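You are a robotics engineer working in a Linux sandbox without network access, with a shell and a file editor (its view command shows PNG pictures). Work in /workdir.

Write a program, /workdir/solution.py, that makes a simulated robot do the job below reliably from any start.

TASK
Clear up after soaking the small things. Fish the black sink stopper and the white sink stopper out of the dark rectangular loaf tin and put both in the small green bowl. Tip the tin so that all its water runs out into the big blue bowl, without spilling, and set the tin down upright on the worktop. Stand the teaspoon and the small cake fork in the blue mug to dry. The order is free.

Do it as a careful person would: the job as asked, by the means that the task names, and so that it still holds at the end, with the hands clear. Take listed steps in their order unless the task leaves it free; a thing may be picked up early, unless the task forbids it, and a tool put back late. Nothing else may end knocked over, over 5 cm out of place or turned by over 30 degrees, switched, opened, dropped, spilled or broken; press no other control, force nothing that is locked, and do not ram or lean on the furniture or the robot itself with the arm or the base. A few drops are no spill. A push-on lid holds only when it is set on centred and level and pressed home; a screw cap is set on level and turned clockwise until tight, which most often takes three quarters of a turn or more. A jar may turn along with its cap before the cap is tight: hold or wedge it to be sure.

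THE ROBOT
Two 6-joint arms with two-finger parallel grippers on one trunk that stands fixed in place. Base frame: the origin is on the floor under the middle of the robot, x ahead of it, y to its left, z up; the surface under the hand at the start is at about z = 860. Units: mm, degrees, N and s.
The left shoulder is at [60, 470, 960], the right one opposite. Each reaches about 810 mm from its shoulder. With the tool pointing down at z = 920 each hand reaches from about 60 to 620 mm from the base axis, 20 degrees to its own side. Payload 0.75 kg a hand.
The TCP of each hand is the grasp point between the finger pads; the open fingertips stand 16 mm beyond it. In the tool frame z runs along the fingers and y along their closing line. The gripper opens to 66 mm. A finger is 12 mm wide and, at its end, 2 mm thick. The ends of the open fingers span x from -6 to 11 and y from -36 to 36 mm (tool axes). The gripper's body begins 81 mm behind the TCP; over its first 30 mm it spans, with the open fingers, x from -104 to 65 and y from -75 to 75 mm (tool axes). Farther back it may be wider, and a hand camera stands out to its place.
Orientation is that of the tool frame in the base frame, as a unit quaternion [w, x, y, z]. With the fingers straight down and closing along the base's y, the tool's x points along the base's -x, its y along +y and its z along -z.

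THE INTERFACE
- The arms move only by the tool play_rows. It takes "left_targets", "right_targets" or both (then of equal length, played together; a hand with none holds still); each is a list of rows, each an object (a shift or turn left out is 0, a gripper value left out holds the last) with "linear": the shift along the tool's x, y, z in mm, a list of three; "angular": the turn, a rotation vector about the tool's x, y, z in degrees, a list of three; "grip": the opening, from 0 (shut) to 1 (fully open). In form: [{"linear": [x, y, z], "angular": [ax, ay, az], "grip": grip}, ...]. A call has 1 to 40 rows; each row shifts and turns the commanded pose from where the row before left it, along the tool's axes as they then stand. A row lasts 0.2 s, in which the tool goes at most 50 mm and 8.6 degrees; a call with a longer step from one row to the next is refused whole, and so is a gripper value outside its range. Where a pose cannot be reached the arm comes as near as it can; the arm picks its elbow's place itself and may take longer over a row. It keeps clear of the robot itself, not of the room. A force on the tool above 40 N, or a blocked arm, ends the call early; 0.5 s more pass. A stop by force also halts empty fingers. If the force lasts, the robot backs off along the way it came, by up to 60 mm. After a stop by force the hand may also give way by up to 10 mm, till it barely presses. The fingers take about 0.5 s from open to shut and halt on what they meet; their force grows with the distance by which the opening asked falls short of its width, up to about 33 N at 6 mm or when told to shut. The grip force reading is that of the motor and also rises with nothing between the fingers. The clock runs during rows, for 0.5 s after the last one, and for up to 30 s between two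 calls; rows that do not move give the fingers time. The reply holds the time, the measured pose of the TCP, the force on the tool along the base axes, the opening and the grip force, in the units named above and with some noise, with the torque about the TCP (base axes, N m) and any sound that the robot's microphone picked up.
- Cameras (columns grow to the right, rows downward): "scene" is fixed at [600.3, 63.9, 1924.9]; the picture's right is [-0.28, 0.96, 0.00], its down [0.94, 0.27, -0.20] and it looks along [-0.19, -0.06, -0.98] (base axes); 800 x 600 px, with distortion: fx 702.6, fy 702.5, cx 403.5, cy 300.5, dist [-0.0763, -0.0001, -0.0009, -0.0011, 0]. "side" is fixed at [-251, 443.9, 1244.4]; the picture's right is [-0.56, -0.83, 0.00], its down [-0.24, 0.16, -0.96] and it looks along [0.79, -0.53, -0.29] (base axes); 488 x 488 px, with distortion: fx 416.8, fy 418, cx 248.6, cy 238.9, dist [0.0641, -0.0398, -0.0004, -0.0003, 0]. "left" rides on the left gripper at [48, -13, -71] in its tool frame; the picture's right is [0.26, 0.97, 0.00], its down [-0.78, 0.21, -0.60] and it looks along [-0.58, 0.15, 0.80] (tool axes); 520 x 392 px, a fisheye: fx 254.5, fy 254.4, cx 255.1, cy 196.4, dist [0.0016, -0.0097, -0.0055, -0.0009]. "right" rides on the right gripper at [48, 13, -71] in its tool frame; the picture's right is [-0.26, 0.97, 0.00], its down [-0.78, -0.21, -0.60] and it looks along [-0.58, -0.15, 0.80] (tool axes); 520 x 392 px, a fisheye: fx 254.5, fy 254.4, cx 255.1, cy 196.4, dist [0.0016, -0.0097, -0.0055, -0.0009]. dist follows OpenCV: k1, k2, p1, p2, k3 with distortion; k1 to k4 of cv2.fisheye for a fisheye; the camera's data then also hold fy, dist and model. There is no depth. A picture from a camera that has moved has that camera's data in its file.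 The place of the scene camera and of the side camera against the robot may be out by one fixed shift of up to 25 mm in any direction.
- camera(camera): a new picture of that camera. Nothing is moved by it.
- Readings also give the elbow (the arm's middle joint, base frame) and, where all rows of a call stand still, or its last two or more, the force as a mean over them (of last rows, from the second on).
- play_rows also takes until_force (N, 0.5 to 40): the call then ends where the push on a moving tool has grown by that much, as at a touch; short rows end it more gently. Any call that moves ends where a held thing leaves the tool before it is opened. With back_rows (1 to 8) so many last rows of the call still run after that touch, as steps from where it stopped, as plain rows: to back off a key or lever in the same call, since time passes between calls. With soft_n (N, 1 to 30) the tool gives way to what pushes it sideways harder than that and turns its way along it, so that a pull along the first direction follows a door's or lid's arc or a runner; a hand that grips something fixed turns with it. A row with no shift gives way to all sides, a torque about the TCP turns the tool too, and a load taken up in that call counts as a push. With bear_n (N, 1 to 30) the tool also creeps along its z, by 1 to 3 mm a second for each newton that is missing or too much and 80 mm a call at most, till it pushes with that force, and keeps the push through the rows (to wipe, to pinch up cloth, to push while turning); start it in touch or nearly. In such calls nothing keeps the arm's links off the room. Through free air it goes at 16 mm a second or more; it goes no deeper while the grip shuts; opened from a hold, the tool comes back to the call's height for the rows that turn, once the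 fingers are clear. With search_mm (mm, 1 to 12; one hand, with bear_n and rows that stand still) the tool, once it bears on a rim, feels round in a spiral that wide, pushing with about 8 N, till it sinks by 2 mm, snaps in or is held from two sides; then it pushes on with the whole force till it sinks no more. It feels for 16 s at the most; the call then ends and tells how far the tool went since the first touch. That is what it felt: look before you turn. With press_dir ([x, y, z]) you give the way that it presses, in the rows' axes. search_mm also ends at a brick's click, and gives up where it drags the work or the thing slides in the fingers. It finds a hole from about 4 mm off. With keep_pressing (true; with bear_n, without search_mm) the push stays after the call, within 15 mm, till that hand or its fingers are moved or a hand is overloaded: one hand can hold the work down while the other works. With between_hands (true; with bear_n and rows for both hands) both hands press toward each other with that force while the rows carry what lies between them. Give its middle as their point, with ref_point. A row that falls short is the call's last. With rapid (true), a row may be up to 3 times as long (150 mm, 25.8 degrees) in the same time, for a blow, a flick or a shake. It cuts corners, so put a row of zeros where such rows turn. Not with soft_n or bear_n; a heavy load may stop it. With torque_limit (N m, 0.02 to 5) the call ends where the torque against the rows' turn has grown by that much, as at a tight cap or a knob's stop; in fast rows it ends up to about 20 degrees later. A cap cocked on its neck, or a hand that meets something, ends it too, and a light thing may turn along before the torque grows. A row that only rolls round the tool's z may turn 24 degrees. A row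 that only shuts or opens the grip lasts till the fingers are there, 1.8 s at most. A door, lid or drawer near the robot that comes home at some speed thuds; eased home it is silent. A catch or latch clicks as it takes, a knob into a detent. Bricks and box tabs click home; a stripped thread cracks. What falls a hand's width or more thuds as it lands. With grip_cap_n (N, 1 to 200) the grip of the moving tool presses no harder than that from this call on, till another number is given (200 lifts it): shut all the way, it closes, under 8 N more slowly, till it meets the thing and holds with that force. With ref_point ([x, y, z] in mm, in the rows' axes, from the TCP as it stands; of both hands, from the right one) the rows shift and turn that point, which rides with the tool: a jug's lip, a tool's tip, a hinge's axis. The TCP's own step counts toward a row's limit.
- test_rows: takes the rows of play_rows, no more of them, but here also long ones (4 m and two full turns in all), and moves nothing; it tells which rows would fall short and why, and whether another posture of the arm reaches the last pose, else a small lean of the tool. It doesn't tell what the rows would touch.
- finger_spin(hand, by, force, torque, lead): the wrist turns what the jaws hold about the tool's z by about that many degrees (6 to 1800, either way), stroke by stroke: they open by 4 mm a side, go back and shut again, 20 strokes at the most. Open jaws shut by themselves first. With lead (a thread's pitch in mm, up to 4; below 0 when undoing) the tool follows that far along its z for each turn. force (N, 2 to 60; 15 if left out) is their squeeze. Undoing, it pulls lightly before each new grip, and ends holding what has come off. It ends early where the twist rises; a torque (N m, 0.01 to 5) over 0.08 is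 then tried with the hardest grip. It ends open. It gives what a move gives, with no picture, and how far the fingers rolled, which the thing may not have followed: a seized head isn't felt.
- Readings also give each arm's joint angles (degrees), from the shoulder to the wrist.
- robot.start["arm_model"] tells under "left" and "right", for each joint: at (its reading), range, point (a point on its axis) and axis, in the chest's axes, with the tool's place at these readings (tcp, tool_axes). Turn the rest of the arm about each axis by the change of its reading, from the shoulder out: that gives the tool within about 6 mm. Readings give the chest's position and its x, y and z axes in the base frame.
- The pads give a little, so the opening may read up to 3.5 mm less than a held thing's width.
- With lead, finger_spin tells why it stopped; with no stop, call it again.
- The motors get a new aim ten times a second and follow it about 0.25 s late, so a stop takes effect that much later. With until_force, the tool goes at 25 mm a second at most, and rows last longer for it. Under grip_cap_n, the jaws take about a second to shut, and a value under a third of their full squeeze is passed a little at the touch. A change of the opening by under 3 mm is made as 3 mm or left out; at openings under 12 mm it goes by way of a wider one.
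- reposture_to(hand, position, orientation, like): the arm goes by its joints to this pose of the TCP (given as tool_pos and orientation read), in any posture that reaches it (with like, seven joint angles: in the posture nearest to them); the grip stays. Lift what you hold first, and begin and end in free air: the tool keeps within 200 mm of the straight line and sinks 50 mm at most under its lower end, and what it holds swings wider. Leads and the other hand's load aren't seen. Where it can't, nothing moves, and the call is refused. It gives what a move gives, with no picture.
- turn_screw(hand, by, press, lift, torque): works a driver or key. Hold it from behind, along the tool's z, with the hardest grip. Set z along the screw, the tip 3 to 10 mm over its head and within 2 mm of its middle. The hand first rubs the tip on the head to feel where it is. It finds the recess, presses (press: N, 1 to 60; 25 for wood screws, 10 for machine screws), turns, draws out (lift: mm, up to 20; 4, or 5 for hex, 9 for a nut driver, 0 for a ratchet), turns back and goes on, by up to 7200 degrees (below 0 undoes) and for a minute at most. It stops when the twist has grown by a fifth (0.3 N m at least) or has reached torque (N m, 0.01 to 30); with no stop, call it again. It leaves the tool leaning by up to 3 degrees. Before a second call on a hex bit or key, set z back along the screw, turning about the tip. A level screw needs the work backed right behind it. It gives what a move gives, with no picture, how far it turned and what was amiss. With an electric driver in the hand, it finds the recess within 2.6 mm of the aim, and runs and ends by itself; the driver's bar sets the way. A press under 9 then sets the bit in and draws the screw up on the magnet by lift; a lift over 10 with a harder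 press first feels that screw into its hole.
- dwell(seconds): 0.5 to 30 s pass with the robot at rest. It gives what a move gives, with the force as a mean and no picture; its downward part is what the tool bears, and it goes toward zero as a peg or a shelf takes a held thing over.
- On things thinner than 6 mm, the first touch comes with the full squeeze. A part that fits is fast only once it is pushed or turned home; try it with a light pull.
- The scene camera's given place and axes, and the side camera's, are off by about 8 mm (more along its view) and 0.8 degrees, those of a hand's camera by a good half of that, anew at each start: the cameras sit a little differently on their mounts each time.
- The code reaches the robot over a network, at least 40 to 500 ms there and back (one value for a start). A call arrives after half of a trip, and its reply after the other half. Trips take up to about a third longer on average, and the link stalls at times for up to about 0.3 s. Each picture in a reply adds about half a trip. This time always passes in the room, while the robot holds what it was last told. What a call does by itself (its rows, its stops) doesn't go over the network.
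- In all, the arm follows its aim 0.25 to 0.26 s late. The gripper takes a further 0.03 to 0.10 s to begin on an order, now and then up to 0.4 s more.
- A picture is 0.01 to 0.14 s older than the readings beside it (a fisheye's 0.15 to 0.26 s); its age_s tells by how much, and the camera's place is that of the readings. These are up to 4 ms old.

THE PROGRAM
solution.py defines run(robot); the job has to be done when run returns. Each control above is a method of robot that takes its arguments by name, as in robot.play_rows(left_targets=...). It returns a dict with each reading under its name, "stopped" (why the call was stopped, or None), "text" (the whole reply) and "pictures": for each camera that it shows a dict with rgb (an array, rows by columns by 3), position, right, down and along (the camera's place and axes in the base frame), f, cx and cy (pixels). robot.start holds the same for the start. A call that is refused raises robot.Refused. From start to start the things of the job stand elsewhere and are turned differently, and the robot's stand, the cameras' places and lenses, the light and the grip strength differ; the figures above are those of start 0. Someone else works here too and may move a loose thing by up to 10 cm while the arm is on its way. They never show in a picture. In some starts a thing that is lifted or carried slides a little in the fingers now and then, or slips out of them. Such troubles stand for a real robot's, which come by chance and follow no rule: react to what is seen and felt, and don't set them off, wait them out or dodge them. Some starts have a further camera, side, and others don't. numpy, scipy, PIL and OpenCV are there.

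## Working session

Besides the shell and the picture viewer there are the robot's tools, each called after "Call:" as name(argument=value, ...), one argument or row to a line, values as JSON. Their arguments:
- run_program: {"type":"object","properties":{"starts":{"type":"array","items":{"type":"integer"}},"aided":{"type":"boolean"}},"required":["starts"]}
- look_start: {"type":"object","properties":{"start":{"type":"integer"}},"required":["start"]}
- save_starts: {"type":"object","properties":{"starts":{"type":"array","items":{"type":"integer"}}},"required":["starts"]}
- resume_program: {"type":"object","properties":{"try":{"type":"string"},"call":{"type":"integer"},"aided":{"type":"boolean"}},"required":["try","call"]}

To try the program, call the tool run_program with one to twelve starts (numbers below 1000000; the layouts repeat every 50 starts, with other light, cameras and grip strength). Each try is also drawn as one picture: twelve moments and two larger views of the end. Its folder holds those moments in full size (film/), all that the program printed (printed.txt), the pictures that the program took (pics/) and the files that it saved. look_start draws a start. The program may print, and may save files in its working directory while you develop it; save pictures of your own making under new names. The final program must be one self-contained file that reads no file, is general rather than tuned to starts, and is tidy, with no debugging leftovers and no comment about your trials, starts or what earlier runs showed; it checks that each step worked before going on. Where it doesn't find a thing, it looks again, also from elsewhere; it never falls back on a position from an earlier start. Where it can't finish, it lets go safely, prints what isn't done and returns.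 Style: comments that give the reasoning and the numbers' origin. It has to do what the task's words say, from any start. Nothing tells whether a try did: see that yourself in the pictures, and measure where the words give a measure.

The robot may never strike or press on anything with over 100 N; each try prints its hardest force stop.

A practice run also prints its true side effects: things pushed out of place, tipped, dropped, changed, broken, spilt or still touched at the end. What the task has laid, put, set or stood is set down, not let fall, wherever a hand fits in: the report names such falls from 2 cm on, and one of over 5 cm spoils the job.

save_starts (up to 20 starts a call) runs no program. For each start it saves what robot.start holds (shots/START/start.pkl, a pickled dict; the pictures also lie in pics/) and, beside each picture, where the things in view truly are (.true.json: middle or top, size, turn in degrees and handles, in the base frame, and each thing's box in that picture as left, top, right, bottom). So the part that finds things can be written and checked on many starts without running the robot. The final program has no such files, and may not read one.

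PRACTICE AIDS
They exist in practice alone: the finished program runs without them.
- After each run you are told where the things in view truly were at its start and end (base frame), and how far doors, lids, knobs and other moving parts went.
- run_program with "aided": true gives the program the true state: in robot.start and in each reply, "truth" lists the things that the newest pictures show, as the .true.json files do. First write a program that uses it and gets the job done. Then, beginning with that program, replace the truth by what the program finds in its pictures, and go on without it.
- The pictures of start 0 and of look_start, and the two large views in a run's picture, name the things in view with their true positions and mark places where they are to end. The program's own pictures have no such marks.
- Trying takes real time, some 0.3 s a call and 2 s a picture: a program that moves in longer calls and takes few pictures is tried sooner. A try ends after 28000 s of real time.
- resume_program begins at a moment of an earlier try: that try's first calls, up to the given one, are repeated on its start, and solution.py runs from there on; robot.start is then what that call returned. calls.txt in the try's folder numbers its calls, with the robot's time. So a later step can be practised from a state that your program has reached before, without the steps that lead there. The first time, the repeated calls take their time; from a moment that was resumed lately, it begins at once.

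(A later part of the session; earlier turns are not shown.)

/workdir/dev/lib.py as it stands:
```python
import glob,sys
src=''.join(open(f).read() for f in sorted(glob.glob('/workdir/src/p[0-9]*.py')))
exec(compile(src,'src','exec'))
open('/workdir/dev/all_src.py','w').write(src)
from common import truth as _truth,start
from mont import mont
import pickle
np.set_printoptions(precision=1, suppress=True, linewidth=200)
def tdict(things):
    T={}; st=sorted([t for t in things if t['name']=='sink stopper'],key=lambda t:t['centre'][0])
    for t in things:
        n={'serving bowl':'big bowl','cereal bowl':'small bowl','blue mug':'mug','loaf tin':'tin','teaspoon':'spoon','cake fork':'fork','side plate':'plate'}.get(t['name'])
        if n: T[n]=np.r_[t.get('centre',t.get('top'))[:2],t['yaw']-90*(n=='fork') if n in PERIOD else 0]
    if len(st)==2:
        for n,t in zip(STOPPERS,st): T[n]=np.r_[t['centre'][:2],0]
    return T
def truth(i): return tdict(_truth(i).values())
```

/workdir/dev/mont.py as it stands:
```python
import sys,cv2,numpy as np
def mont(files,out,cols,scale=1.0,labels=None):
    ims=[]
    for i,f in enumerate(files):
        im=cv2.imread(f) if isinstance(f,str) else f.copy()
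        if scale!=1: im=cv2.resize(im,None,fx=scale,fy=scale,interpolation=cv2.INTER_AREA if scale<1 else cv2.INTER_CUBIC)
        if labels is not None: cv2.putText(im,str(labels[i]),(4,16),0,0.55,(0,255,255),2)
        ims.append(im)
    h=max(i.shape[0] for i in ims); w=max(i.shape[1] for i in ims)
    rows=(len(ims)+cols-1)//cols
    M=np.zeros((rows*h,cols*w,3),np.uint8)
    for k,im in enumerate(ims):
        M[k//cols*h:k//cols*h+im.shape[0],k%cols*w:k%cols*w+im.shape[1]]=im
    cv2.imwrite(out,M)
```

Call:
run_program(
  starts=[74,75,76,77,78,79,80,81,82,83,84,85],
  aided=true,
)

```text
start 74: the program ran to its end; ended at 429 s after 200 calls; force stops 0; side effects: none; picture: runs/037_start74/film.png
truly, at the start (base frame, mm): sink stopper middle [480.0, 330.0, 877.0], turned -90.0 degrees; cereal bowl middle [359.0, 89.0, 894.0], turned -112.0 degrees; sink stopper middle [580.0, 330.0, 877.0], turned -90.0 degrees; loaf tin middle [530.0, 330.0, 895.0], turned 0.0 degrees; serving bowl middle [595.0, 120.0, 910.0], turned -90.0 degrees; dark worktop top [660.0, 100.0, 860.0], turned -90.0 degrees; teaspoon middle [376.0, -213.0, 867.0], turned -142.0 degrees; blue mug top [550.0, -60.0, 867.0], turned 0.0 degrees; cake fork middle [490.0, -289.0, 863.0], turned 0.0 degrees; tumbler middle [430.0, -650.0, 906.0], turned -90.0 degrees; kitchen scale tare button middle [524.0, -685.0, 879.0], slid to -0.0 (shut 0.0, open 2.0)
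truly, at the end (base frame, mm): sink stopper middle [374.0, 102.0, 885.0], turned -144.0 degrees; cereal bowl middle [359.0, 89.0, 894.0], turned -112.0 degrees; sink stopper middle [343.0, 74.0, 888.0], turned 139.0 degrees; loaf tin middle [533.0, 342.0, 895.0], turned 1.0 degrees; serving bowl middle [595.0, 120.0, 910.0], turned -90.0 degrees; dark worktop top [660.0, 100.0, 860.0], turned -90.0 degrees; teaspoon middle [557.0, -53.0, 925.0], turned -96.0 degrees; blue mug top [550.0, -61.0, 867.0], turned 0.0 degrees; cake fork middle [559.0, -71.0, 927.0], turned -83.0 degrees; tumbler middle [430.0, -650.0, 906.0], turned -90.0 degrees; kitchen scale tare button middle [524.0, -685.0, 879.0], slid to -0.0 (shut 0.0, open 2.0)
truly, parts that move: kitchen scale tare button slides from 0 (shut) to 2 (open) mm: -0 at the start, -0 to -0 on the way, -0 at the end; toaster browning dial turns from 0 (shut) to 250 (open) degrees: 100 at the start, 100 to 100 on the way, 100 at the end; right base cupboard door turns from 0 (shut) to 108 (open) degrees: 0 at the start, 0 to 0 on the way, 0 at the end; toaster lever slides from 0 (shut) to 76 (open) mm: -0 at the start, -0 to -0 on the way, -0 at the end; toaster cancel button slides from 0 (shut) to 2 (open) mm: -0 at the start, -0 to -0 on the way, -0 at the end; kettle lid turns from 0 (shut) to 82 (open) degrees: -0 at the start, -0 to -0 on the way, -0 at the end; kettle switch turns from 0 (shut) to 14 (open) degrees: 0 at the start, 0 to 0 on the way, 0 at the end
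white stopper: the white stopper has moved
All done.

start 75: the program ran to its end; ended at 456 s after 201 calls; force stops 0; side effects: none; picture: runs/037_start75/film.png
truly, at the start (base frame, mm): sink stopper middle [430.0, 330.0, 877.0], turned -90.0 degrees; cereal bowl middle [309.0, -11.0, 894.0], turned -2.0 degrees; sink stopper middle [530.0, 330.0, 877.0], turned -90.0 degrees; loaf tin middle [480.0, 330.0, 895.0], turned 0.0 degrees; serving bowl middle [530.0, 114.0, 910.0], turned 0.0 degrees; dark worktop top [610.0, 100.0, 860.0], turned -90.0 degrees; teaspoon middle [337.0, -177.0, 867.0], turned -61.0 degrees; blue mug top [500.0, -60.0, 867.0], turned 0.0 degrees; cake fork middle [440.0, -289.0, 863.0], turned 0.0 degrees; tumbler middle [380.0, -650.0, 906.0], turned -90.0 degrees; kitchen scale tare button middle [474.0, -685.0, 879.0], slid to -0.0 (shut 0.0, open 2.0); kitchen scale middle [560.0, -630.0, 869.0], turned -90.0 degrees
truly, at the end (base frame, mm): sink stopper middle [325.0, -4.0, 884.0], turned -153.0 degrees; cereal bowl middle [309.0, -11.0, 894.0], turned -2.0 degrees; sink stopper middle [289.0, -22.0, 890.0], turned -168.0 degrees; loaf tin middle [480.0, 336.0, 895.0], turned 0.0 degrees; serving bowl middle [530.0, 114.0, 910.0], turned 0.0 degrees; dark worktop top [610.0, 100.0, 860.0], turned -90.0 degrees; teaspoon middle [507.0, -44.0, 929.0], turned -115.0 degrees; blue mug top [500.0, -60.0, 867.0], turned 0.0 degrees; cake fork middle [503.0, -53.0, 927.0], turned -9.0 degrees; tumbler middle [380.0, -650.0, 906.0], turned -90.0 degrees; kitchen scale tare button middle [474.0, -685.0, 879.0], slid to -0.0 (shut 0.0, open 2.0); kitchen scale middle [560.0, -630.0, 869.0], turned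 -90.0 degrees
truly, parts that move: kitchen scale tare button slides from 0 (shut) to 2 (open) mm: -0 at the start, -0 to -0 on the way, -0 at the end; toaster browning dial turns from 0 (shut) to 250 (open) degrees: 100 at the start, 100 to 100 on the way, 100 at the end; toaster cancel button slides from 0 (shut) to 2 (open) mm: -0 at the start, -0 to -0 on the way, -0 at the end; right base cupboard door turns from 0 (shut) to 108 (open) degrees: 0 at the start, 0 to 0 on the way, 0 at the end; toaster lever slides from 0 (shut) to 76 (open) mm: -0 at the start, -0 to -0 on the way, -0 at the end; kettle lid turns from 0 (shut) to 82 (open) degrees: -0 at the start, -0 to -0 on the way, -0 at the end; kettle switch turns from 0 (shut) to 14 (open) degrees: 0 at the start, 0 to 0 on the way, 0 at the end
spoon: the spoon isn't where it was
All done.

start 76: the program ran to its end; ended at 422 s after 211 calls; force stops 0; side effects: none; picture: runs/037_start76/film.png
truly, at the start (base frame, mm): sink stopper middle [430.0, 330.0, 877.0], turned -90.0 degrees; cereal bowl middle [318.0, 138.0, 894.0], turned 92.0 degrees; sink stopper middle [530.0, 330.0, 877.0], turned -90.0 degrees; loaf tin middle [480.0, 330.0, 895.0], turned 0.0 degrees; serving bowl middle [552.0, 127.0, 910.0], turned 90.0 degrees; dark worktop top [610.0, 100.0, 860.0], turned -90.0 degrees; teaspoon middle [375.0, -263.0, 867.0], turned -98.0 degrees; blue mug top [500.0, -60.0, 867.0], turned 0.0 degrees; cake fork middle [440.0, -289.0, 863.0], turned 0.0 degrees; tumbler middle [380.0, -650.0, 906.0], turned -90.0 degrees; kitchen scale tare button middle [474.0, -685.0, 879.0], slid to -0.0 (shut 0.0, open 2.0); kitchen scale middle [560.0, -630.0, 869.0],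 turned -90.0 degrees
truly, at the end (base frame, mm): sink stopper middle [332.0, 149.0, 884.0], turned -142.0 degrees; cereal bowl middle [318.0, 138.0, 894.0], turned 92.0 degrees; sink stopper middle [299.0, 125.0, 889.0], turned 157.0 degrees; loaf tin middle [487.0, 352.0, 895.0], turned 1.0 degrees; serving bowl middle [552.0, 127.0, 910.0], turned 90.0 degrees; dark worktop top [610.0, 100.0, 860.0], turned -90.0 degrees; teaspoon middle [519.0, -57.0, 929.0], turned -170.0 degrees; cake fork middle [509.0, -58.0, 926.0], turned -76.0 degrees; tumbler middle [380.0, -650.0, 906.0], turned -90.0 degrees; kitchen scale tare button middle [474.0, -685.0, 879.0], slid to -0.0 (shut 0.0, open 2.0); kitchen scale middle [560.0, -630.0, 869.0], turned -90.0 degrees
truly, parts that move: kitchen scale tare button slides from 0 (shut) to 2 (open) mm: -0 at the start, -0 to -0 on the way, -0 at the end; toaster browning dial turns from 0 (shut) to 250 (open) degrees: 100 at the start, 100 to 100 on the way, 100 at the end; right base cupboard door turns from 0 (shut) to 108 (open) degrees: 0 at the start, 0 to 0 on the way, 0 at the end; toaster cancel button slides from 0 (shut) to 2 (open) mm: -0 at the start, -0 to -0 on the way, -0 at the end; toaster lever slides from 0 (shut) to 76 (open) mm: -0 at the start, -0 to -0 on the way, -0 at the end; kettle lid turns from 0 (shut) to 82 (open) degrees: -0 at the start, -0 to -0 on the way, -0 at the end; kettle switch turns from 0 (shut) to 14 (open) degrees: 0 at the start, 0 to 0 on the way, 0 at the end
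spoon: it has slipped out of the right hand
spoon: it isn't seen in the mug
All done.

start 77: the program ran to its end; ended at 753 s after 315 calls; force stops 2, the hardest at 40 N; side effects: none; picture: runs/037_start77/film.png
truly, at the start (base frame, mm): sink stopper middle [480.0, 330.0, 877.0], turned -90.0 degrees; cereal bowl middle [371.0, 88.0, 894.0], turned -87.0 degrees; sink stopper middle [580.0, 330.0, 877.0], turned -90.0 degrees; loaf tin middle [530.0, 330.0, 895.0], turned 0.0 degrees; serving bowl middle [595.0, 120.0, 910.0], turned -90.0 degrees; dark worktop top [660.0, 100.0, 860.0], turned -90.0 degrees; teaspoon middle [419.0, -155.0, 867.0], turned -177.0 degrees; blue mug top [638.0, -58.0, 867.0], turned 1.0 degrees; cake fork middle [490.0, -289.0, 863.0], turned 0.0 degrees; tumbler middle [430.0, -650.0, 906.0], turned -90.0 degrees; kitchen scale tare button middle [524.0, -685.0, 879.0], slid to -0.0 (shut 0.0, open 2.0)
truly, at the end (base frame, mm): sink stopper middle [386.0, 98.0, 884.0], turned -96.0 degrees; cereal bowl middle [371.0, 88.0, 894.0], turned -87.0 degrees; sink stopper middle [353.0, 76.0, 889.0], turned 174.0 degrees; loaf tin middle [530.0, 347.0, 895.0], turned 0.0 degrees; serving bowl middle [595.0, 120.0, 910.0], turned -90.0 degrees; dark worktop top [660.0, 100.0, 860.0], turned -90.0 degrees; teaspoon middle [640.0, -38.0, 927.0], turned -128.0 degrees; blue mug top [636.0, -42.0, 867.0], turned -7.0 degrees; cake fork middle [647.0, -28.0, 928.0], turned -34.0 degrees; tumbler middle [430.0, -650.0, 906.0], turned -90.0 degrees; kitchen scale tare button middle [524.0, -685.0, 879.0], slid to -0.0 (shut 0.0, open 2.0)
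truly, parts that move: kitchen scale tare button slides from 0 (shut) to 2 (open) mm: -0 at the start, -0 to -0 on the way, -0 at the end; toaster browning dial turns from 0 (shut) to 250 (open) degrees: 100 at the start, 100 to 100 on the way, 100 at the end; right base cupboard door turns from 0 (shut) to 108 (open) degrees: 0 at the start, 0 to 0 on the way, 0 at the end; toaster lever slides from 0 (shut) to 76 (open) mm: -0 at the start, -0 to -0 on the way, -0 at the end; toaster cancel button slides from 0 (shut) to 2 (open) mm: -0 at the start, -0 to -0 on the way, -0 at the end; kettle lid turns from 0 (shut) to 82 (open) degrees: -0 at the start, -0 to -0 on the way, -0 at the end; kettle switch turns from 0 (shut) to 14 (open) degrees: 0 at the start, 0 to 0 on the way, 0 at the end
spoon: the right arm stopped in row 7 (right hand): the force on the tool passed its limit at 40 N (
spoon: the right arm stopped in row 5 (right hand): the force on the tool passed its limit at 40 N (
spoon: the fingers didn't get hold of the spoon
All done.

start 78: the program ran to its end; ended at 452 s after 193 calls; force stops 0; side effects: none; picture: runs/037_start78/film.png
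truly, at the start (base frame, mm): sink stopper middle [480.0, 330.0, 877.0], turned -90.0 degrees; cereal bowl middle [366.0, 93.0, 894.0], turned 3.0 degrees; sink stopper middle [580.0, 330.0, 877.0], turned -90.0 degrees; loaf tin middle [530.0, 330.0, 895.0], turned 0.0 degrees; serving bowl middle [595.0, 120.0, 910.0], turned -90.0 degrees; dark worktop top [660.0, 100.0, 860.0], turned -90.0 degrees; teaspoon middle [349.0, -183.0, 867.0], turned -53.0 degrees; blue mug top [550.0, -60.0, 867.0], turned 0.0 degrees; cake fork middle [490.0, -289.0, 863.0], turned 0.0 degrees; tumbler middle [430.0, -650.0, 906.0], turned -90.0 degrees
truly, at the end (base frame, mm): sink stopper middle [380.0, 105.0, 884.0], turned -101.0 degrees; cereal bowl middle [366.0, 93.0, 894.0], turned 3.0 degrees; sink stopper middle [349.0, 80.0, 889.0], turned 173.0 degrees; loaf tin middle [533.0, 347.0, 895.0], turned 1.0 degrees; serving bowl middle [595.0, 120.0, 910.0], turned -90.0 degrees; dark worktop top [660.0, 100.0, 860.0], turned -90.0 degrees; teaspoon middle [568.0, -60.0, 929.0], turned -170.0 degrees; blue mug top [550.0, -60.0, 867.0], turned 0.0 degrees; cake fork middle [558.0, -59.0, 926.0], turned -79.0 degrees; tumbler middle [430.0, -650.0, 906.0], turned -90.0 degrees
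truly, parts that move: kitchen scale tare button slides from 0 (shut) to 2 (open) mm: -0 at the start, -0 to -0 on the way, -0 at the end; toaster browning dial turns from 0 (shut) to 250 (open) degrees: 100 at the start, 100 to 100 on the way, 100 at the end; right base cupboard door turns from 0 (shut) to 108 (open) degrees: 0 at the start, 0 to 0 on the way, 0 at the end; toaster cancel button slides from 0 (shut) to 2 (open) mm: -0 at the start, -0 to -0 on the way, -0 at the end; toaster lever slides from 0 (shut) to 76 (open) mm: -0 at the start, -0 to -0 on the way, -0 at the end; kettle lid turns from 0 (shut) to 82 (open) degrees: -0 at the start, -0 to -0 on the way, -0 at the end; kettle switch turns from 0 (shut) to 14 (open) degrees: 0 at the start, 0 to 0 on the way, 0 at the end
All done.

start 79: the program ran to its end; ended at 468 s after 213 calls; force stops 0; side effects: none; picture: runs/037_start79/film.png
truly, at the start (base frame, mm): sink stopper middle [430.0, 380.0, 877.0], turned -90.0 degrees; cereal bowl middle [314.0, 199.0, 894.0], turned -15.0 degrees; sink stopper middle [530.0, 380.0, 877.0], turned -90.0 degrees; loaf tin middle [480.0, 380.0, 895.0], turned 0.0 degrees; serving bowl middle [545.0, 170.0, 910.0], turned -90.0 degrees; dark worktop top [610.0, 150.0, 860.0], turned -90.0 degrees; teaspoon middle [440.0, -100.0, 867.0], turned 0.0 degrees; blue mug top [417.0, -22.0, 867.0], turned 1.0 degrees; cake fork middle [440.0, -239.0, 863.0], turned 0.0 degrees; tumbler middle [380.0, -600.0, 906.0], turned -90.0 degrees; kitchen scale tare button middle [474.0, -635.0, 879.0], slid to -0.0 (shut 0.0, open 2.0); kitchen scale middle [560.0, -580.0, 869.0], turned -90.0 degrees; mug middle [435.0, -22.0, 907.0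], turned 1.0 degrees
truly, at the end (base frame, mm): sink stopper middle [325.0, 214.0, 884.0], turned -146.0 degrees; cereal bowl middle [314.0, 199.0, 894.0], turned -15.0 degrees; sink stopper middle [297.0, 185.0, 889.0], turned -107.0 degrees; loaf tin middle [479.0, 398.0, 895.0], turned -1.0 degrees; serving bowl middle [545.0, 170.0, 910.0], turned -90.0 degrees; dark worktop top [610.0, 150.0, 860.0], turned -90.0 degrees; teaspoon middle [424.0, -38.0, 925.0], turned 74.0 degrees; blue mug top [417.0, -22.0, 867.0], turned 1.0 degrees; cake fork middle [432.0, -16.0, 927.0], turned -73.0 degrees; tumbler middle [380.0, -600.0, 906.0], turned -90.0 degrees; kitchen scale tare button middle [474.0, -635.0, 879.0], slid to -0.0 (shut 0.0, open 2.0); kitchen scale middle [560.0, -580.0, 869.0], turned -90.0 degrees
truly, parts that move: kitchen scale tare button slides from 0 (shut) to 2 (open) mm: -0 at the start, -0 to -0 on the way, -0 at the end; toaster browning dial turns from 0 (shut) to 250 (open) degrees: 100 at the start, 100 to 100 on the way, 100 at the end; top drawer slides from 0 (shut) to 595 (open) mm: 0 at the start, 0 to 0 on the way, 0 at the end; right base cupboard door turns from 0 (shut) to 108 (open) degrees: 0 at the start, 0 to 0 on the way, 0 at the end; toaster cancel button slides from 0 (shut) to 2 (open) mm: -0 at the start, -0 to -0 on the way, -0 at the end; toaster lever slides from 0 (shut) to 76 (open) mm: -0 at the start, -0 to -0 on the way, -0 at the end; kettle lid turns from 0 (shut) to 82 (open) degrees: -0 at the start, -0 to -0 on the way, -0 at the end; kettle switch turns from 0 (shut) to 14 (open) degrees: 0 at the start, 0 to 0 on the way, 0 at the end
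tin: it has slid in the fingers
All done.

start 80: the program ran to its end; ended at 405 s after 192 calls; force stops 0; side effects: none; picture: runs/037_start80/film.png
truly, at the start (base frame, mm): sink stopper middle [530.0, 380.0, 877.0], turned -90.0 degrees; cereal bowl middle [429.0, 128.0, 894.0], turned 91.0 degrees; sink stopper middle [630.0, 380.0, 877.0], turned -90.0 degrees; loaf tin middle [580.0, 380.0, 895.0], turned 0.0 degrees; serving bowl middle [645.0, 170.0, 910.0], turned -90.0 degrees; dark worktop top [710.0, 150.0, 860.0], turned -90.0 degrees; teaspoon middle [477.0, -42.0, 867.0], turned 30.0 degrees; blue mug top [600.0, -10.0, 867.0], turned 0.0 degrees; cake fork middle [540.0, -239.0, 863.0], turned 0.0 degrees; tumbler middle [480.0, -600.0, 906.0], turned -90.0 degrees; kitchen scale tare button middle [574.0, -635.0, 879.0], slid to -0.0 (shut 0.0, open 2.0)
truly, at the end (base frame, mm): sink stopper middle [441.0, 141.0, 884.0], turned -134.0 degrees; cereal bowl middle [429.0, 128.0, 894.0], turned 91.0 degrees; sink stopper middle [414.0, 108.0, 889.0], turned 150.0 degrees; loaf tin middle [583.0, 394.0, 895.0], turned 2.0 degrees; serving bowl middle [645.0, 170.0, 910.0], turned -90.0 degrees; dark worktop top [710.0, 150.0, 860.0], turned -90.0 degrees; teaspoon middle [613.0, 2.0, 929.0], turned -152.0 degrees; blue mug top [600.0, -10.0, 867.0], turned 0.0 degrees; cake fork middle [600.0, 1.0, 927.0], turned -35.0 degrees; tumbler middle [480.0, -600.0, 906.0], turned -90.0 degrees; kitchen scale tare button middle [574.0, -635.0, 879.0], slid to -0.0 (shut 0.0, open 2.0)
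truly, parts that move: kitchen scale tare button slides from 0 (shut) to 2 (open) mm: -0 at the start, -0 to -0 on the way, -0 at the end; toaster browning dial turns from 0 (shut) to 250 (open) degrees: 100 at the start, 100 to 100 on the way, 100 at the end; right base cupboard door turns from 0 (shut) to 108 (open) degrees: 0 at the start, 0 to 0 on the way, 0 at the end; toaster lever slides from 0 (shut) to 76 (open) mm: -0 at the start, -0 to -0 on the way, -0 at the end; toaster cancel button slides from 0 (shut) to 2 (open) mm: -0 at the start, -0 to -0 on the way, -0 at the end; kettle lid turns from 0 (shut) to 82 (open) degrees: -0 at the start, -0 to -0 on the way, -0 at the end; kettle switch turns from 0 (shut) to 14 (open) degrees: 0 at the start, 0 to 0 on the way, 0 at the end; top drawer slides from 0 (shut) to 595 (open) mm: 0 at the start, 0 to 0 on the way, 0 at the end
All done.

start 81: the program ran to its end; ended at 444 s after 203 calls; force stops 0; side effects: none; picture: runs/037_start81/film.png
truly, at the start (base frame, mm): sink stopper middle [480.0, 330.0, 877.0], turned -90.0 degrees; cereal bowl middle [366.0, 129.0, 894.0], turned 6.0 degrees; sink stopper middle [580.0, 330.0, 877.0], turned -90.0 degrees; loaf tin middle [530.0, 330.0, 895.0], turned 0.0 degrees; serving bowl middle [595.0, 120.0, 910.0], turned -90.0 degrees; dark worktop top [660.0, 100.0, 860.0], turned -90.0 degrees; teaspoon middle [411.0, -82.0, 867.0], turned -105.0 degrees; blue mug top [550.0, -60.0, 867.0], turned 0.0 degrees; cake fork middle [490.0, -289.0, 863.0], turned 0.0 degrees; tumbler middle [430.0, -650.0, 906.0], turned -90.0 degrees; kitchen scale tare button middle [524.0, -685.0, 879.0], slid to -0.0 (shut 0.0, open 2.0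)
truly, at the end (base frame, mm): sink stopper middle [379.0, 141.0, 884.0], turned -138.0 degrees; cereal bowl middle [366.0, 129.0, 894.0], turned 6.0 degrees; sink stopper middle [349.0, 112.0, 890.0], turned 174.0 degrees; loaf tin middle [531.0, 345.0, 895.0], turned 0.0 degrees; serving bowl middle [595.0, 120.0, 910.0], turned -90.0 degrees; dark worktop top [660.0, 100.0, 860.0], turned -90.0 degrees; teaspoon middle [570.0, -56.0, 930.0], turned -160.0 degrees; blue mug top [550.0, -60.0, 867.0], turned 0.0 degrees; cake fork middle [560.0, -54.0, 927.0], turned -76.0 degrees; tumbler middle [430.0, -650.0, 906.0], turned -90.0 degrees; kitchen scale tare button middle [524.0, -685.0, 879.0], slid to -0.0 (shut 0.0, open 2.0)
truly, parts that move: kitchen scale tare button slides from 0 (shut) to 2 (open) mm: -0 at the start, -0 to -0 on the way, -0 at the end; toaster browning dial turns from 0 (shut) to 250 (open) degrees: 100 at the start, 100 to 100 on the way, 100 at the end; right base cupboard door turns from 0 (shut) to 108 (open) degrees: 0 at the start, 0 to 0 on the way, 0 at the end; toaster lever slides from 0 (shut) to 76 (open) mm: -0 at the start, -0 to -0 on the way, -0 at the end; toaster cancel button slides from 0 (shut) to 2 (open) mm: -0 at the start, -0 to -0 on the way, -0 at the end; kettle lid turns from 0 (shut) to 82 (open) degrees: -0 at the start, -0 to -0 on the way, -0 at the end; kettle switch turns from 0 (shut) to 14 (open) degrees: 0 at the start, 0 to 0 on the way, 0 at the end
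fork: the fork isn't where it was
All done.

start 82: the program ran to its end; ended at 436 s after 192 calls; force stops 0; side effects: none; picture: runs/037_start82/film.png
truly, at the start (base frame, mm): sink stopper middle [480.0, 330.0, 877.0], turned -90.0 degrees; cereal bowl middle [373.0, 165.0, 894.0], turned 81.0 degrees; sink stopper middle [580.0, 330.0, 877.0], turned -90.0 degrees; loaf tin middle [530.0, 330.0, 895.0], turned 0.0 degrees; serving bowl middle [595.0, 120.0, 910.0], turned -90.0 degrees; dark worktop top [660.0, 100.0, 860.0], turned -90.0 degrees; teaspoon middle [445.0, -167.0, 867.0], turned 21.0 degrees; blue mug top [550.0, -60.0, 867.0], turned 0.0 degrees; cake fork middle [490.0, -289.0, 863.0], turned 0.0 degrees; tumbler middle [430.0, -650.0, 906.0], turned -90.0 degrees
truly, at the end (base frame, mm): sink stopper middle [385.0, 178.0, 884.0], turned -120.0 degrees; cereal bowl middle [373.0, 165.0, 894.0], turned 81.0 degrees; sink stopper middle [356.0, 148.0, 889.0], turned -164.0 degrees; loaf tin middle [532.0, 344.0, 895.0], turned 0.0 degrees; serving bowl middle [595.0, 120.0, 910.0], turned -90.0 degrees; dark worktop top [660.0, 100.0, 860.0], turned -90.0 degrees; teaspoon middle [567.0, -57.0, 929.0], turned -169.0 degrees; blue mug top [550.0, -60.0, 867.0], turned 0.0 degrees; cake fork middle [559.0, -64.0, 927.0], turned -86.0 degrees; tumbler middle [430.0, -650.0, 906.0], turned -90.0 degrees
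truly, parts that move: kitchen scale tare button slides from 0 (shut) to 2 (open) mm: -0 at the start, -0 to -0 on the way, -0 at the end; toaster browning dial turns from 0 (shut) to 250 (open) degrees: 100 at the start, 100 to 100 on the way, 100 at the end; right base cupboard door turns from 0 (shut) to 108 (open) degrees: 0 at the start, 0 to 0 on the way, 0 at the end; toaster lever slides from 0 (shut) to 76 (open) mm: -0 at the start, -0 to -0 on the way, -0 at the end; toaster cancel button slides from 0 (shut) to 2 (open) mm: -0 at the start, -0 to -0 on the way, -0 at the end; kettle lid turns from 0 (shut) to 82 (open) degrees: -0 at the start, -0 to -0 on the way, -0 at the end; kettle switch turns from 0 (shut) to 14 (open) degrees: 0 at the start, 0 to 0 on the way, 0 at the end
All done.

start 83: the program ran to its end; ended at 445 s after 193 calls; force stops 0; side effects: none; picture: runs/037_start83/film.png
truly, at the start (base frame, mm): sink stopper middle [480.0, 280.0, 877.0], turned -90.0 degrees; cereal bowl middle [384.0, 120.0, 894.0], turned -180.0 degrees; sink stopper middle [580.0, 280.0, 877.0], turned -90.0 degrees; loaf tin middle [530.0, 280.0, 895.0], turned 0.0 degrees; serving bowl middle [595.0, 70.0, 910.0], turned -90.0 degrees; dark worktop top [660.0, 50.0, 860.0], turned -90.0 degrees; teaspoon middle [419.0, -317.0, 867.0], turned -108.0 degrees; blue mug top [448.0, -169.0, 867.0], turned -175.0 degrees; cake fork middle [490.0, -339.0, 863.0], turned 0.0 degrees; tumbler middle [430.0, -700.0, 906.0], turned -90.0 degrees; mug middle [430.0, -171.0, 907.0], turned -175.0 degrees; kitchen scale tare button middle [524.0, -735.0, 879.0], slid to -0.0 (shut 0.0, open 2.0)
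truly, at the end (base frame, mm): sink stopper middle [398.0, 133.0, 885.0], turned -121.0 degrees; cereal bowl middle [384.0, 120.0, 894.0], turned -180.0 degrees; sink stopper middle [366.0, 104.0, 887.0], turned 149.0 degrees; loaf tin middle [533.0, 296.0, 895.0], turned 1.0 degrees; serving bowl middle [595.0, 70.0, 910.0], turned -90.0 degrees; dark worktop top [660.0, 50.0, 860.0], turned -90.0 degrees; teaspoon middle [446.0, -150.0, 929.0], turned -86.0 degrees; blue mug top [448.0, -169.0, 867.0], turned -175.0 degrees; cake fork middle [453.0, -160.0, 926.0], turned 0.0 degrees; tumbler middle [430.0, -700.0, 906.0], turned -90.0 degrees; kitchen scale tare button middle [524.0, -735.0, 879.0], slid to -0.0 (shut 0.0, open 2.0)
truly, parts that move: kitchen scale tare button slides from 0 (shut) to 2 (open) mm: -0 at the start, -0 to -0 on the way, -0 at the end; toaster browning dial turns from 0 (shut) to 250 (open) degrees: 100 at the start, 100 to 100 on the way, 100 at the end; right base cupboard door turns from 0 (shut) to 108 (open) degrees: 0 at the start, 0 to 0 on the way, 0 at the end; toaster lever slides from 0 (shut) to 76 (open) mm: -0 at the start, -0 to -0 on the way, -0 at the end; toaster cancel button slides from 0 (shut) to 2 (open) mm: -0 at the start, -0 to -0 on the way, -0 at the end; kettle lid turns from 0 (shut) to 82 (open) degrees: -0 at the start, -0 to -0 on the way, -0 at the end; kettle switch turns from 0 (shut) to 14 (open) degrees: 0 at the start, 0 to 0 on the way, 0 at the end
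All done.

start 84: the program ran to its end; ended at 407 s after 190 calls; force stops 0; side effects: none; picture: runs/037_start84/film.png
truly, at the start (base frame, mm): sink stopper middle [430.0, 380.0, 877.0], turned -90.0 degrees; cereal bowl middle [304.0, 206.0, 894.0], turned -14.0 degrees; sink stopper middle [530.0, 380.0, 877.0], turned -90.0 degrees; loaf tin middle [480.0, 380.0, 895.0], turned 0.0 degrees; serving bowl middle [545.0, 170.0, 910.0], turned -90.0 degrees; dark worktop top [610.0, 150.0, 860.0], turned -90.0 degrees; teaspoon middle [380.0, -70.0, 867.0], turned -56.0 degrees; blue mug top [500.0, -10.0, 867.0], turned 0.0 degrees; cake fork middle [440.0, -239.0, 863.0], turned 0.0 degrees; tumbler middle [380.0, -600.0, 906.0], turned -90.0 degrees; kitchen scale tare button middle [474.0, -635.0, 879.0], slid to -0.0 (shut 0.0, open 2.0); kitchen scale middle [560.0, -580.0, 869.0], turned -90.0 degrees
truly, at the end (base frame, mm): sink stopper middle [314.0, 220.0, 884.0], turned -117.0 degrees; cereal bowl middle [304.0, 206.0, 894.0], turned -14.0 degrees; sink stopper middle [288.0, 191.0, 889.0], turned -109.0 degrees; loaf tin middle [479.0, 397.0, 895.0], turned 0.0 degrees; serving bowl middle [545.0, 170.0, 910.0], turned -90.0 degrees; dark worktop top [610.0, 150.0, 860.0], turned -90.0 degrees; teaspoon middle [506.0, 1.0, 926.0], turned -84.0 degrees; blue mug top [500.0, -10.0, 867.0], turned 0.0 degrees; cake fork middle [510.0, -19.0, 926.0], turned -99.0 degrees; tumbler middle [380.0, -600.0, 906.0], turned -90.0 degrees; kitchen scale tare button middle [474.0, -635.0, 879.0], slid to -0.0 (shut 0.0, open 2.0); kitchen scale middle [560.0, -580.0, 869.0], turned -90.0 degrees
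truly, parts that move: kitchen scale tare button slides from 0 (shut) to 2 (open) mm: -0 at the start, -0 to -0 on the way, -0 at the end; top drawer slides from 0 (shut) to 595 (open) mm: 0 at the start, 0 to 0 on the way, 0 at the end; toaster browning dial turns from 0 (shut) to 250 (open) degrees: 100 at the start, 100 to 100 on the way, 100 at the end; right base cupboard door turns from 0 (shut) to 108 (open) degrees: 0 at the start, 0 to 0 on the way, 0 at the end; toaster lever slides from 0 (shut) to 76 (open) mm: -0 at the start, -0 to -0 on the way, -0 at the end; kettle lid turns from 0 (shut) to 82 (open) degrees: -0 at the start, -0 to -0 on the way, -0 at the end; toaster cancel button slides from 0 (shut) to 2 (open) mm: -0 at the start, -0 to -0 on the way, -0 at the end; kettle switch turns from 0 (shut) to 14 (open) degrees: 0 at the start, 0 to 0 on the way, 0 at the end
All done.

start 85: the program ran to its end; ended at 450 s after 205 calls; force stops 0; side effects: none; picture: runs/037_start85/film.png
truly, at the start (base frame, mm): sink stopper middle [480.0, 330.0, 877.0], turned -90.0 degrees; cereal bowl middle [377.0, 143.0, 894.0], turned -86.0 degrees; sink stopper middle [580.0, 330.0, 877.0], turned -90.0 degrees; loaf tin middle [530.0, 330.0, 895.0], turned 0.0 degrees; serving bowl middle [595.0, 120.0, 910.0], turned -90.0 degrees; dark worktop top [660.0, 100.0, 860.0], turned -90.0 degrees; teaspoon middle [376.0, -158.0, 867.0], turned 9.0 degrees; blue mug top [550.0, -60.0, 867.0], turned 0.0 degrees; cake fork middle [490.0, -289.0, 863.0], turned 0.0 degrees; tumbler middle [430.0, -650.0, 906.0], turned -90.0 degrees; kitchen scale tare button middle [524.0, -685.0, 879.0], slid to -0.0 (shut 0.0, open 2.0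)
truly, at the end (base frame, mm): sink stopper middle [390.0, 154.0, 884.0], turned -151.0 degrees; cereal bowl middle [377.0, 143.0, 894.0], turned -86.0 degrees; sink stopper middle [363.0, 125.0, 890.0], turned 178.0 degrees; loaf tin middle [531.0, 347.0, 895.0], turned 0.0 degrees; serving bowl middle [595.0, 120.0, 910.0], turned -90.0 degrees; dark worktop top [660.0, 100.0, 860.0], turned -90.0 degrees; teaspoon middle [567.0, -59.0, 928.0], turned -171.0 degrees; blue mug top [550.0, -60.0, 867.0], turned 0.0 degrees; cake fork middle [563.0, -69.0, 928.0], turned -73.0 degrees; tumbler middle [430.0, -650.0, 906.0], turned -90.0 degrees; kitchen scale tare button middle [524.0, -685.0, 879.0], slid to -0.0 (shut 0.0, open 2.0)
truly, parts that move: kitchen scale tare button slides from 0 (shut) to 2 (open) mm: -0 at the start, -0 to -0 on the way, -0 at the end; toaster browning dial turns from 0 (shut) to 250 (open) degrees: 100 at the start, 100 to 100 on the way, 100 at the end; right base cupboard door turns from 0 (shut) to 108 (open) degrees: 0 at the start, 0 to 0 on the way, 0 at the end; toaster cancel button slides from 0 (shut) to 2 (open) mm: -0 at the start, -0 to -0 on the way, -0 at the end; toaster lever slides from 0 (shut) to 76 (open) mm: -0 at the start, -0 to -0 on the way, -0 at the end; kettle lid turns from 0 (shut) to 82 (open) degrees: -0 at the start, -0 to -0 on the way, -0 at the end; kettle switch turns from 0 (shut) to 14 (open) degrees: 0 at the start, 0 to 0 on the way, 0 at the end
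fork: the fork isn't where it was
All done.
```

```bash
cd /workdir/dev; python calls.py 037_start77 128 215 teaspoon | grep -v "find>\|withdraw.*park" | cut -c1-215 | sed 's/do_chore:1[0-9]*>//; s/stand_cut>//'
```

```text
128 empty_tin>set_tin_d>let_go>grip t273 n2 [534,404,902] lag [0,-1,6,-1,0,0] q [1,21,95,21,54,-7] w 44.5 F [4,0,7] [ 419 -155  867] y-177 t0 
129 empty_tin>set_tin_d>glide t275 n8 [520,420,960] lag [-2,-1,-17,-1,2,0] q [-2,15,91,20,65,-6] w 44.5 F [-2,-1,-10] [ 419 -155  867] y-177 t0 
134 size_up>swing t299 n16 [401,-203,1052] lag [-3,-3,0,-1,0,0] q [36,18,67,5,100,30] w 66.0 F [-16,-12,-8] [ 419 -155  867] y-177 t0 
136 close_in>glide t303 n12 [460,-159,967] lag [0,-2,0,-1,0,0] q [39,26,72,-4,75,36] w 26.0 F [-6,-6,3] [ 419 -155  867] y-177 t0 
138 close_in>glide t307 n8 [462,-156,924] lag [2,-1,3,-1,0,0] q [39,27,77,-4,67,36] w 26.0 F [4,3,6] [ 419 -155  867] y-177 t0 
140 close_in>glide t310 n7 [462,-156,888] lag [2,0,3,0,0,0] q [39,30,81,-4,61,37] w 26.0 F [3,2,8] [ 419 -155  867] y-177 t0 
142 touch_dow>glide t312 n6 [461,-157,877] lag [2,-1,8,0,-1,0] q [40,30,83,-5,59,37] w 26.4 F [-1,-1,14] [ 419 -155  867] y-177 t0 
143 touch_dow t313 n1 [461,-157,877] lag [0,0,0,0,0,0] q [40,30,82,-5,59,38] w 26.4 F [2,3,8] [ 419 -155  867] y-177 t0 
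144 take_hold>grip t315 n2 [461,-158,877] lag [0,-1,0,0,0,0] q [40,30,83,-5,59,37] w 7.5 F [3,2,7] [ 419 -156  867] y-177 t5 
145 bring>rise>glide t318 n12 [458,-158,1034] lag [1,0,-23,-2,2,0] q [40,26,58,-4,90,33] w 7.5 F [-3,-4,-10] [ 417 -158 1025] y-177 t7 
146 bring>swing t323 n20 [622,-88,1127] lag [1,0,1,0,0,0] q [41,30,75,-129,31,130] w 7.5 F [2,3,5] [ 618  -71 1086] y-157 t85 
149 bring>close_in>glide t326 n7 [622,-87,1088] lag [1,1,1,0,0,0] q [41,33,78,-136,35,138] w 7.5 F [4,4,6] [ 617  -69 1046] y-156 t84 
152 bring>close_in>glide t329 n9 [622,-91,1024] lag [2,0,1,0,0,0] q [41,39,82,-142,43,147] w 7.5 F [4,1,6] [614 -73 983] y-159 t79 
155 bring>close_in>glide t332 n7 [629,-85,979] lag [-2,1,-7,-1,1,0] q [41,44,80,-144,45,149] w 7.5 F [-16,-13,6] [620 -68 938] y-157 t78 
158 bring>park>rise>glide t336 n12 [635,-81,1124] lag [6,5,-38,-2,2,0] q [41,33,69,-118,28,119] w 7.5 F [-1,0,-9] [ 626  -67 1085] y-155 t76 
159 bring>park>rise>glide t338 n5 [635,-80,1155] lag [8,6,-38,-2,2,0] q [41,32,65,-109,26,108] w 7.5 F [-1,-1,-8] [ 626  -67 1116] y-155 t77 
160 bring>park>swing t344 n26 [254,-563,1149] lag [3,-4,-1,0,0,0] q [-28,-24,97,3,108,-5] w 7.5 F [11,-4,9] [ 214 -549 1150] y155 t16 
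162 bring>swing t357 n24 [619,-105,1130] lag [-1,1,-6,-1,1,0] q [23,31,74,119,41,-124] w 7.5 F [-19,-10,-1] [ 612  -91 1081] y-117 t78 
165 bring>close_in>glide t360 n7 [622,-106,1097] lag [2,0,2,0,0,0] q [23,33,77,126,44,-132] w 7.5 F [4,1,7] [ 614  -91 1049] y-114 t79 
168 bring>close_in>glide t364 n9 [622,-106,1030] lag [2,0,1,-1,0,0] q [23,39,81,133,49,-142] w 7.5 F [5,2,6] [611 -94 983] y-116 t74 
171 bring>close_in>glide t367 n7 [629,-95,988] lag [1,-1,-6,-1,1,0] q [24,45,78,136,51,-146] w 7.5 F [-18,-10,6] [616 -84 941] y-119 t74 
174 bring>park>rise>glide t371 n12 [627,-87,1132] lag [7,4,-37,-2,3,0] q [25,34,68,114,37,-116] w 7.5 F [0,-2,-9] [ 616  -78 1085] y-123 t71 
175 bring>park>rise>glide t373 n5 [626,-86,1164] lag [9,6,-36,-2,3,0] q [25,33,63,106,36,-107] w 7.5 F [-1,-2,-9] [ 616  -77 1118] y-122 t71 
176 bring>park>swing t378 n22 [257,-560,1148] lag [6,0,-3,1,0,1] q [-27,-24,97,3,108,-5] w 7.5 F [12,-4,8] [ 218 -547 1153] y156 t21 
178 bring>swing t391 n25 [627,-83,1128] lag [-1,-1,-6,-1,0,0] q [27,33,72,127,33,-130] w 7.5 F [-16,-11,-1] [ 617  -73 1082] y-122 t73 
181 bring>close_in>glide t394 n7 [629,-81,1096] lag [1,0,1,-1,0,0] q [27,35,74,134,36,-138] w 7.5 F [4,2,6] [ 618  -71 1050] y-121 t74 
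184 bring>close_in>glide t398 n9 [631,-81,1030] lag [2,1,1,-1,0,0] q [27,41,78,142,43,-149] w 7.5 F [1,1,6] [619 -70 984] y-123 t73 
187 bring>close_in>glide t401 n7 [638,-77,994] lag [2,-3,0,0,0,0] q [27,46,76,145,45,-151] w 7.3 F [-19,-12,8] [620 -71 953] y-126 t62 
190 let_go>grip t403 n2 [636,-74,991] lag [1,0,-2,-1,0,0] q [28,46,75,145,45,-152] w 26.4 F [-10,-7,4] [617 -82 927] y-138 t76 
196 size_up>swing t433 n20 [446,-282,1041] lag [-1,-2,-1,0,0,-1] q [27,16,73,-2,95,-65] w 66.0 F [-18,-11,-8] [617 -81 927] y-137 t76 
198 close_in>glide t436 n11 [492,-250,972] lag [0,1,4,-1,0,0] q [22,23,76,12,78,-71] w 26.0 F [-1,1,6] [617 -81 927] y-137 t76 
200 close_in>glide t440 n8 [493,-248,924] lag [1,2,3,0,0,0] q [22,25,82,13,69,-73] w 26.0 F [4,2,7] [617 -81 927] y-137 t76 
202 close_in>glide t443 n7 [492,-250,890] lag [2,1,2,0,0,0] q [22,28,84,13,65,-74] w 26.0 F [-4,-2,2] [617 -81 927] y-137 t76 
204 touch_dow>glide t445 n6 [493,-250,879] lag [2,0,6,0,0,0] q [22,28,86,13,63,-74] w 26.5 F [8,1,15] [617 -81 927] y-137 t76 
205 touch_dow t446 n1 [493,-250,879] lag [0,0,0,0,0,0] q [22,28,85,13,63,-74] w 26.4 F [-10,-4,3] [617 -81 927] y-137 t76 
206 take_hold>grip t448 n2 [493,-250,879] lag [0,0,0,0,0,0] q [22,28,85,13,63,-74] w 8.8 F [-11,-5,1] [617 -81 927] y-137 t76 
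207 bring>rise>glide t451 n13 [491,-249,1043] lag [1,2,-17,-1,2,0] q [22,24,60,11,94,-69] w 8.8 F [-6,-2,-11] [617 -81 927] y-137 t76 
208 bring>swing t456 n19 [631,-76,1144] lag [1,0,2,0,0,0] q [27,34,68,125,32,-127] w 8.8 F [4,1,6] [617 -81 927] y-137 t76 
211 bring>close_in>glide t459 n7 [632,-75,1103] lag [2,1,1,-1,0,0] q [28,36,71,132,35,-136] w 8.8 F [4,2,7] [612 -86 924] y-135 t68 
214 bring>close_in>glide t462 n9 [632,-77,1035] lag [2,1,-1,-1,0,0] q [28,41,76,142,42,-149] w 8.8 F [2,1,5] [ 642 -101  867] y-164 t0 
```

```bash
cd /workdir/dev; python calls.py 037_start77 132 225 mug x | grep -v "find>\|withdraw.*park" | cut -c1-215 | sed 's/do_chore:1[0-9]*>//; s/stand_cut>//' | awk '{print}' | sed -E 's/ q \[[^]]*\]//' | head -90; cat why.py
```

```text
132 scene
133 scene
134 size_up>swing t299 n16 [401,-203,1052] lag [-3,-3,0,-1,0,0] w 66.0 F [-16,-12,-8] [656 -58 907] y1 t0 
135 right [656 -58 907] y1 t0
136 close_in>glide t303 n12 [460,-159,967] lag [0,-2,0,-1,0,0] w 26.0 F [-6,-6,3] [656 -58 907] y1 t0 
137 right [656 -58 907] y1 t0
138 close_in>glide t307 n8 [462,-156,924] lag [2,-1,3,-1,0,0] w 26.0 F [4,3,6] [656 -58 907] y1 t0 
139 right [656 -58 907] y1 t0
140 close_in>glide t310 n7 [462,-156,888] lag [2,0,3,0,0,0] w 26.0 F [3,2,8] [656 -58 907] y1 t0 
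141 right [656 -58 907] y1 t0
142 touch_dow>glide t312 n6 [461,-157,877] lag [2,-1,8,0,-1,0] w 26.4 F [-1,-1,14] [656 -58 907] y1 t0 
143 touch_dow t313 n1 [461,-157,877] lag [0,0,0,0,0,0] w 26.4 F [2,3,8] [656 -58 907] y1 t0 
144 take_hold>grip t315 n2 [461,-158,877] lag [0,-1,0,0,0,0] w 7.5 F [3,2,7] [656 -58 907] y1 t0 
145 bring>rise>glide t318 n12 [458,-158,1034] lag [1,0,-23,-2,2,0] w 7.5 F [-3,-4,-10] [656 -58 907] y1 t0 
146 bring>swing t323 n20 [622,-88,1127] lag [1,0,1,0,0,0] w 7.5 F [2,3,5] [656 -58 907] y1 t0 
147 right [656 -58 907] y1 t0
148 scene [656 -58 907] y1 t0
149 bring>close_in>glide t326 n7 [622,-87,1088] lag [1,1,1,0,0,0] w 7.5 F [4,4,6] [656 -58 907] y1 t0 
150 right [656 -58 907] y1 t0
151 scene [656 -58 907] y1 t0
152 bring>close_in>glide t329 n9 [622,-91,1024] lag [2,0,1,0,0,0] w 7.5 F [4,1,6] [645 -63 907] y7 t0 
153 right [645 -63 907] y7 t0
154 scene [645 -63 907] y7 t0
155 bring>close_in>glide t332 n7 [629,-85,979] lag [-2,1,-7,-1,1,0] w 7.5 F [-16,-13,6] [645 -63 907] y7 t0 
156 right [645 -63 907] y7 t0
157 scene [645 -63 907] y7 t0
158 bring>park>rise>glide t336 n12 [635,-81,1124] lag [6,5,-38,-2,2,0] w 7.5 F [-1,0,-9] [645 -63 907] y7 t0 
159 bring>park>rise>glide t338 n5 [635,-80,1155] lag [8,6,-38,-2,2,0] w 7.5 F [-1,-1,-8] [645 -63 907] y7 t0 
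160 bring>park>swing t344 n26 [254,-563,1149] lag [3,-4,-1,0,0,0] w 7.5 F [11,-4,9] 
161 scene
162 bring>swing t357 n24 [619,-105,1130] lag [-1,1,-6,-1,1,0] w 7.5 F [-19,-10,-1] [645 -63 907] y7 t0 
163 right [645 -63 907] y7 t0
164 scene [645 -63 907] y7 t0
165 bring>close_in>glide t360 n7 [622,-106,1097] lag [2,0,2,0,0,0] w 7.5 F [4,1,7] [645 -63 907] y7 t0 
166 right [645 -63 907] y7 t0
167 scene [645 -63 907] y7 t0
168 bring>close_in>glide t364 n9 [622,-106,1030] lag [2,0,1,-1,0,0] w 7.5 F [5,2,6] [645 -62 907] y6 t0 
169 right [645 -62 907] y6 t0
170 scene [645 -62 907] y6 t0
171 bring>close_in>glide t367 n7 [629,-95,988] lag [1,-1,-6,-1,1,0] w 7.5 F [-18,-10,6] [653 -45 907] y-4 t0 
172 right [653 -45 908] y-4 t0
173 scene [653 -45 908] y-4 t0
174 bring>park>rise>glide t371 n12 [627,-87,1132] lag [7,4,-37,-2,3,0] w 7.5 F [0,-2,-9] [654 -43 907] y-4 t0 
175 bring>park>rise>glide t373 n5 [626,-86,1164] lag [9,6,-36,-2,3,0] w 7.5 F [-1,-2,-9] [654 -43 907] y-4 t0 
176 bring>park>swing t378 n22 [257,-560,1148] lag [6,0,-3,1,0,1] w 7.5 F [12,-4,8] 
177 scene
178 bring>swing t391 n25 [627,-83,1128] lag [-1,-1,-6,-1,0,0] w 7.5 F [-16,-11,-1] [654 -43 907] y-4 t0 
179 right [654 -43 907] y-4 t0
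180 scene [654 -43 907] y-4 t0
181 bring>close_in>glide t394 n7 [629,-81,1096] lag [1,0,1,-1,0,0] w 7.5 F [4,2,6] [654 -43 907] y-4 t0 
182 right [654 -43 907] y-4 t0
183 scene [654 -43 907] y-4 t0
184 bring>close_in>glide t398 n9 [631,-81,1030] lag [2,1,1,-1,0,0] w 7.5 F [1,1,6] [654 -43 907] y-4 t0 
185 right [654 -43 907] y-4 t0
186 scene [654 -43 907] y-4 t0
187 bring>close_in>glide t401 n7 [638,-77,994] lag [2,-3,0,0,0,0] w 7.3 F [-19,-12,8] [657 -39 907] y-6 t0 
188 right [657 -39 907] y-6 t0
189 scene [657 -39 907] y-6 t0
190 let_go>grip t403 n2 [636,-74,991] lag [1,0,-2,-1,0,0] w 26.4 F [-10,-7,4] [657 -39 907] y-6 t0 
194 scene
195 scene
196 size_up>swing t433 n20 [446,-282,1041] lag [-1,-2,-1,0,0,-1] w 66.0 F [-18,-11,-8] [657 -39 907] y-6 t0 
197 right [657 -39 907] y-6 t0
198 close_in>glide t436 n11 [492,-250,972] lag [0,1,4,-1,0,0] w 26.0 F [-1,1,6] [657 -39 907] y-6 t0 
199 right [657 -39 907] y-6 t0
200 close_in>glide t440 n8 [493,-248,924] lag [1,2,3,0,0,0] w 26.0 F [4,2,7] [657 -39 907] y-6 t0 
201 right [657 -39 907] y-6 t0
202 close_in>glide t443 n7 [492,-250,890] lag [2,1,2,0,0,0] w 26.0 F [-4,-2,2] [657 -39 907] y-6 t0 
203 right [657 -39 907] y-6 t0
204 touch_dow>glide t445 n6 [493,-250,879] lag [2,0,6,0,0,0] w 26.5 F [8,1,15] [657 -39 907] y-6 t0 
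205 touch_dow t446 n1 [493,-250,879] lag [0,0,0,0,0,0] w 26.4 F [-10,-4,3] [657 -39 907] y-6 t0 
206 take_hold>grip t448 n2 [493,-250,879] lag [0,0,0,0,0,0] w 8.8 F [-11,-5,1] [657 -39 907] y-6 t0 
207 bring>rise>glide t451 n13 [491,-249,1043] lag [1,2,-17,-1,2,0] w 8.8 F [-6,-2,-11] [657 -39 907] y-6 t0 
208 bring>swing t456 n19 [631,-76,1144] lag [1,0,2,0,0,0] w 8.8 F [4,1,6] [657 -39 907] y-6 t0 
209 right [657 -39 907] y-6 t0
210 scene [657 -39 907] y-6 t0
211 bring>close_in>glide t459 n7 [632,-75,1103] lag [2,1,1,-1,0,0] w 8.8 F [4,2,7] [657 -39 907] y-6 t0 
212 right [657 -39 907] y-6 t0
213 scene [657 -39 907] y-6 t0
214 bring>close_in>glide t462 n9 [632,-77,1035] lag [2,1,-1,-1,0,0] w 8.8 F [2,1,5] [657 -39 907] y-6 t0 
215 right [657 -39 907] y-6 t0
216 scene [657 -39 907] y-6 t0
217 bring>close_in>glide t465 n7 [639,-67,994] lag [1,0,-8,-1,1,0] w 8.8 F [-18,-12,5] [657 -39 907] y-6 t0 
218 right [657 -39 907] y-6 t0
219 scene [657 -39 907] y-6 t0
220 let_go>grip t468 n2 [639,-66,995] lag [0,1,-7,-1,0,0] w 25.8 F [-19,-10,4] [657 -39 907] y-6 t0 
224 scene
225 scene
"""why.py RUN CALL : replay up to the call and draw the last two pictures with masks and the believed outlines"""
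import sys,cv2,numpy as np,glob
import replay as R
from mont import mont
def why(run,stop,last=2,crop=True):
    g=R.load(); g['print']=lambda *a,**k:None; shots=[]; L=g['Lookout']; orig=L.picture
    def pic(s,camera,*a,**k):
        p=orig(s,camera,*a,**k); shots.append((s.robot.i,camera,p,s,g['copy'].deepcopy(s.world))); del shots[:-last]; return p
    L.picture=pic
    g,fr=R.replay(run,stop,g); ims=[]; lab=[]
    for i,cam,p,K,W in shots:
        im=(255*(p.rgb[...,::-1]/255.)**.7*(0.6+0.4*p.clear[...,None])).astype('uint8'); im=cv2.resize(im,None,fx=2,fy=2,interpolation=cv2.INTER_CUBIC)
        for n in W.lying:
            px=p.project(W.camera(cam,p),g['apply'](W[n],g['OUTLINE'][n][:,0])); v=W.in_view(cam,p,n)
            for (x,y),ok in zip(px,v):
                if abs(x)<2000 and abs(y)<2000: cv2.circle(im,(int(2*x+.5),int(2*y+.5)),1,(0,255,0) if ok else (0,0,255),-1)
        if cam=='scene' and crop:
            c=p.project(W.camera(cam,p),np.array([[*W.known[crop][:2],930.]]) if isinstance(crop,str) else np.array([[520,0,900.]]))[0]*2
            x=int(np.clip(c[0]-400,0,800)); y=int(np.clip(c[1]-300,0,600)); im=im[y:y+600,x:x+800]
        else: im=cv2.resize(im,(800,600),interpolation=cv2.INTER_AREA)
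        ims.append(im); lab.append(f'{run} {i} {cam}')
    return ims,lab,g,fr
if __name__=='__main__':
    A=sys.argv[1:]; ims=[]; lab=[]
    for a in A:
        r,s,n,*c=a.split(','); i,l,_,_=why(r,int(s),int(n),c[0] if c else True); ims+=i; lab+=l
    mont([cv2.resize(i,None,fx=.75,fy=.75,interpolation=cv2.INTER_AREA) for i in ims],'/workdir/dev/z.png',2 if len(ims)<5 else 3,1,lab)
```

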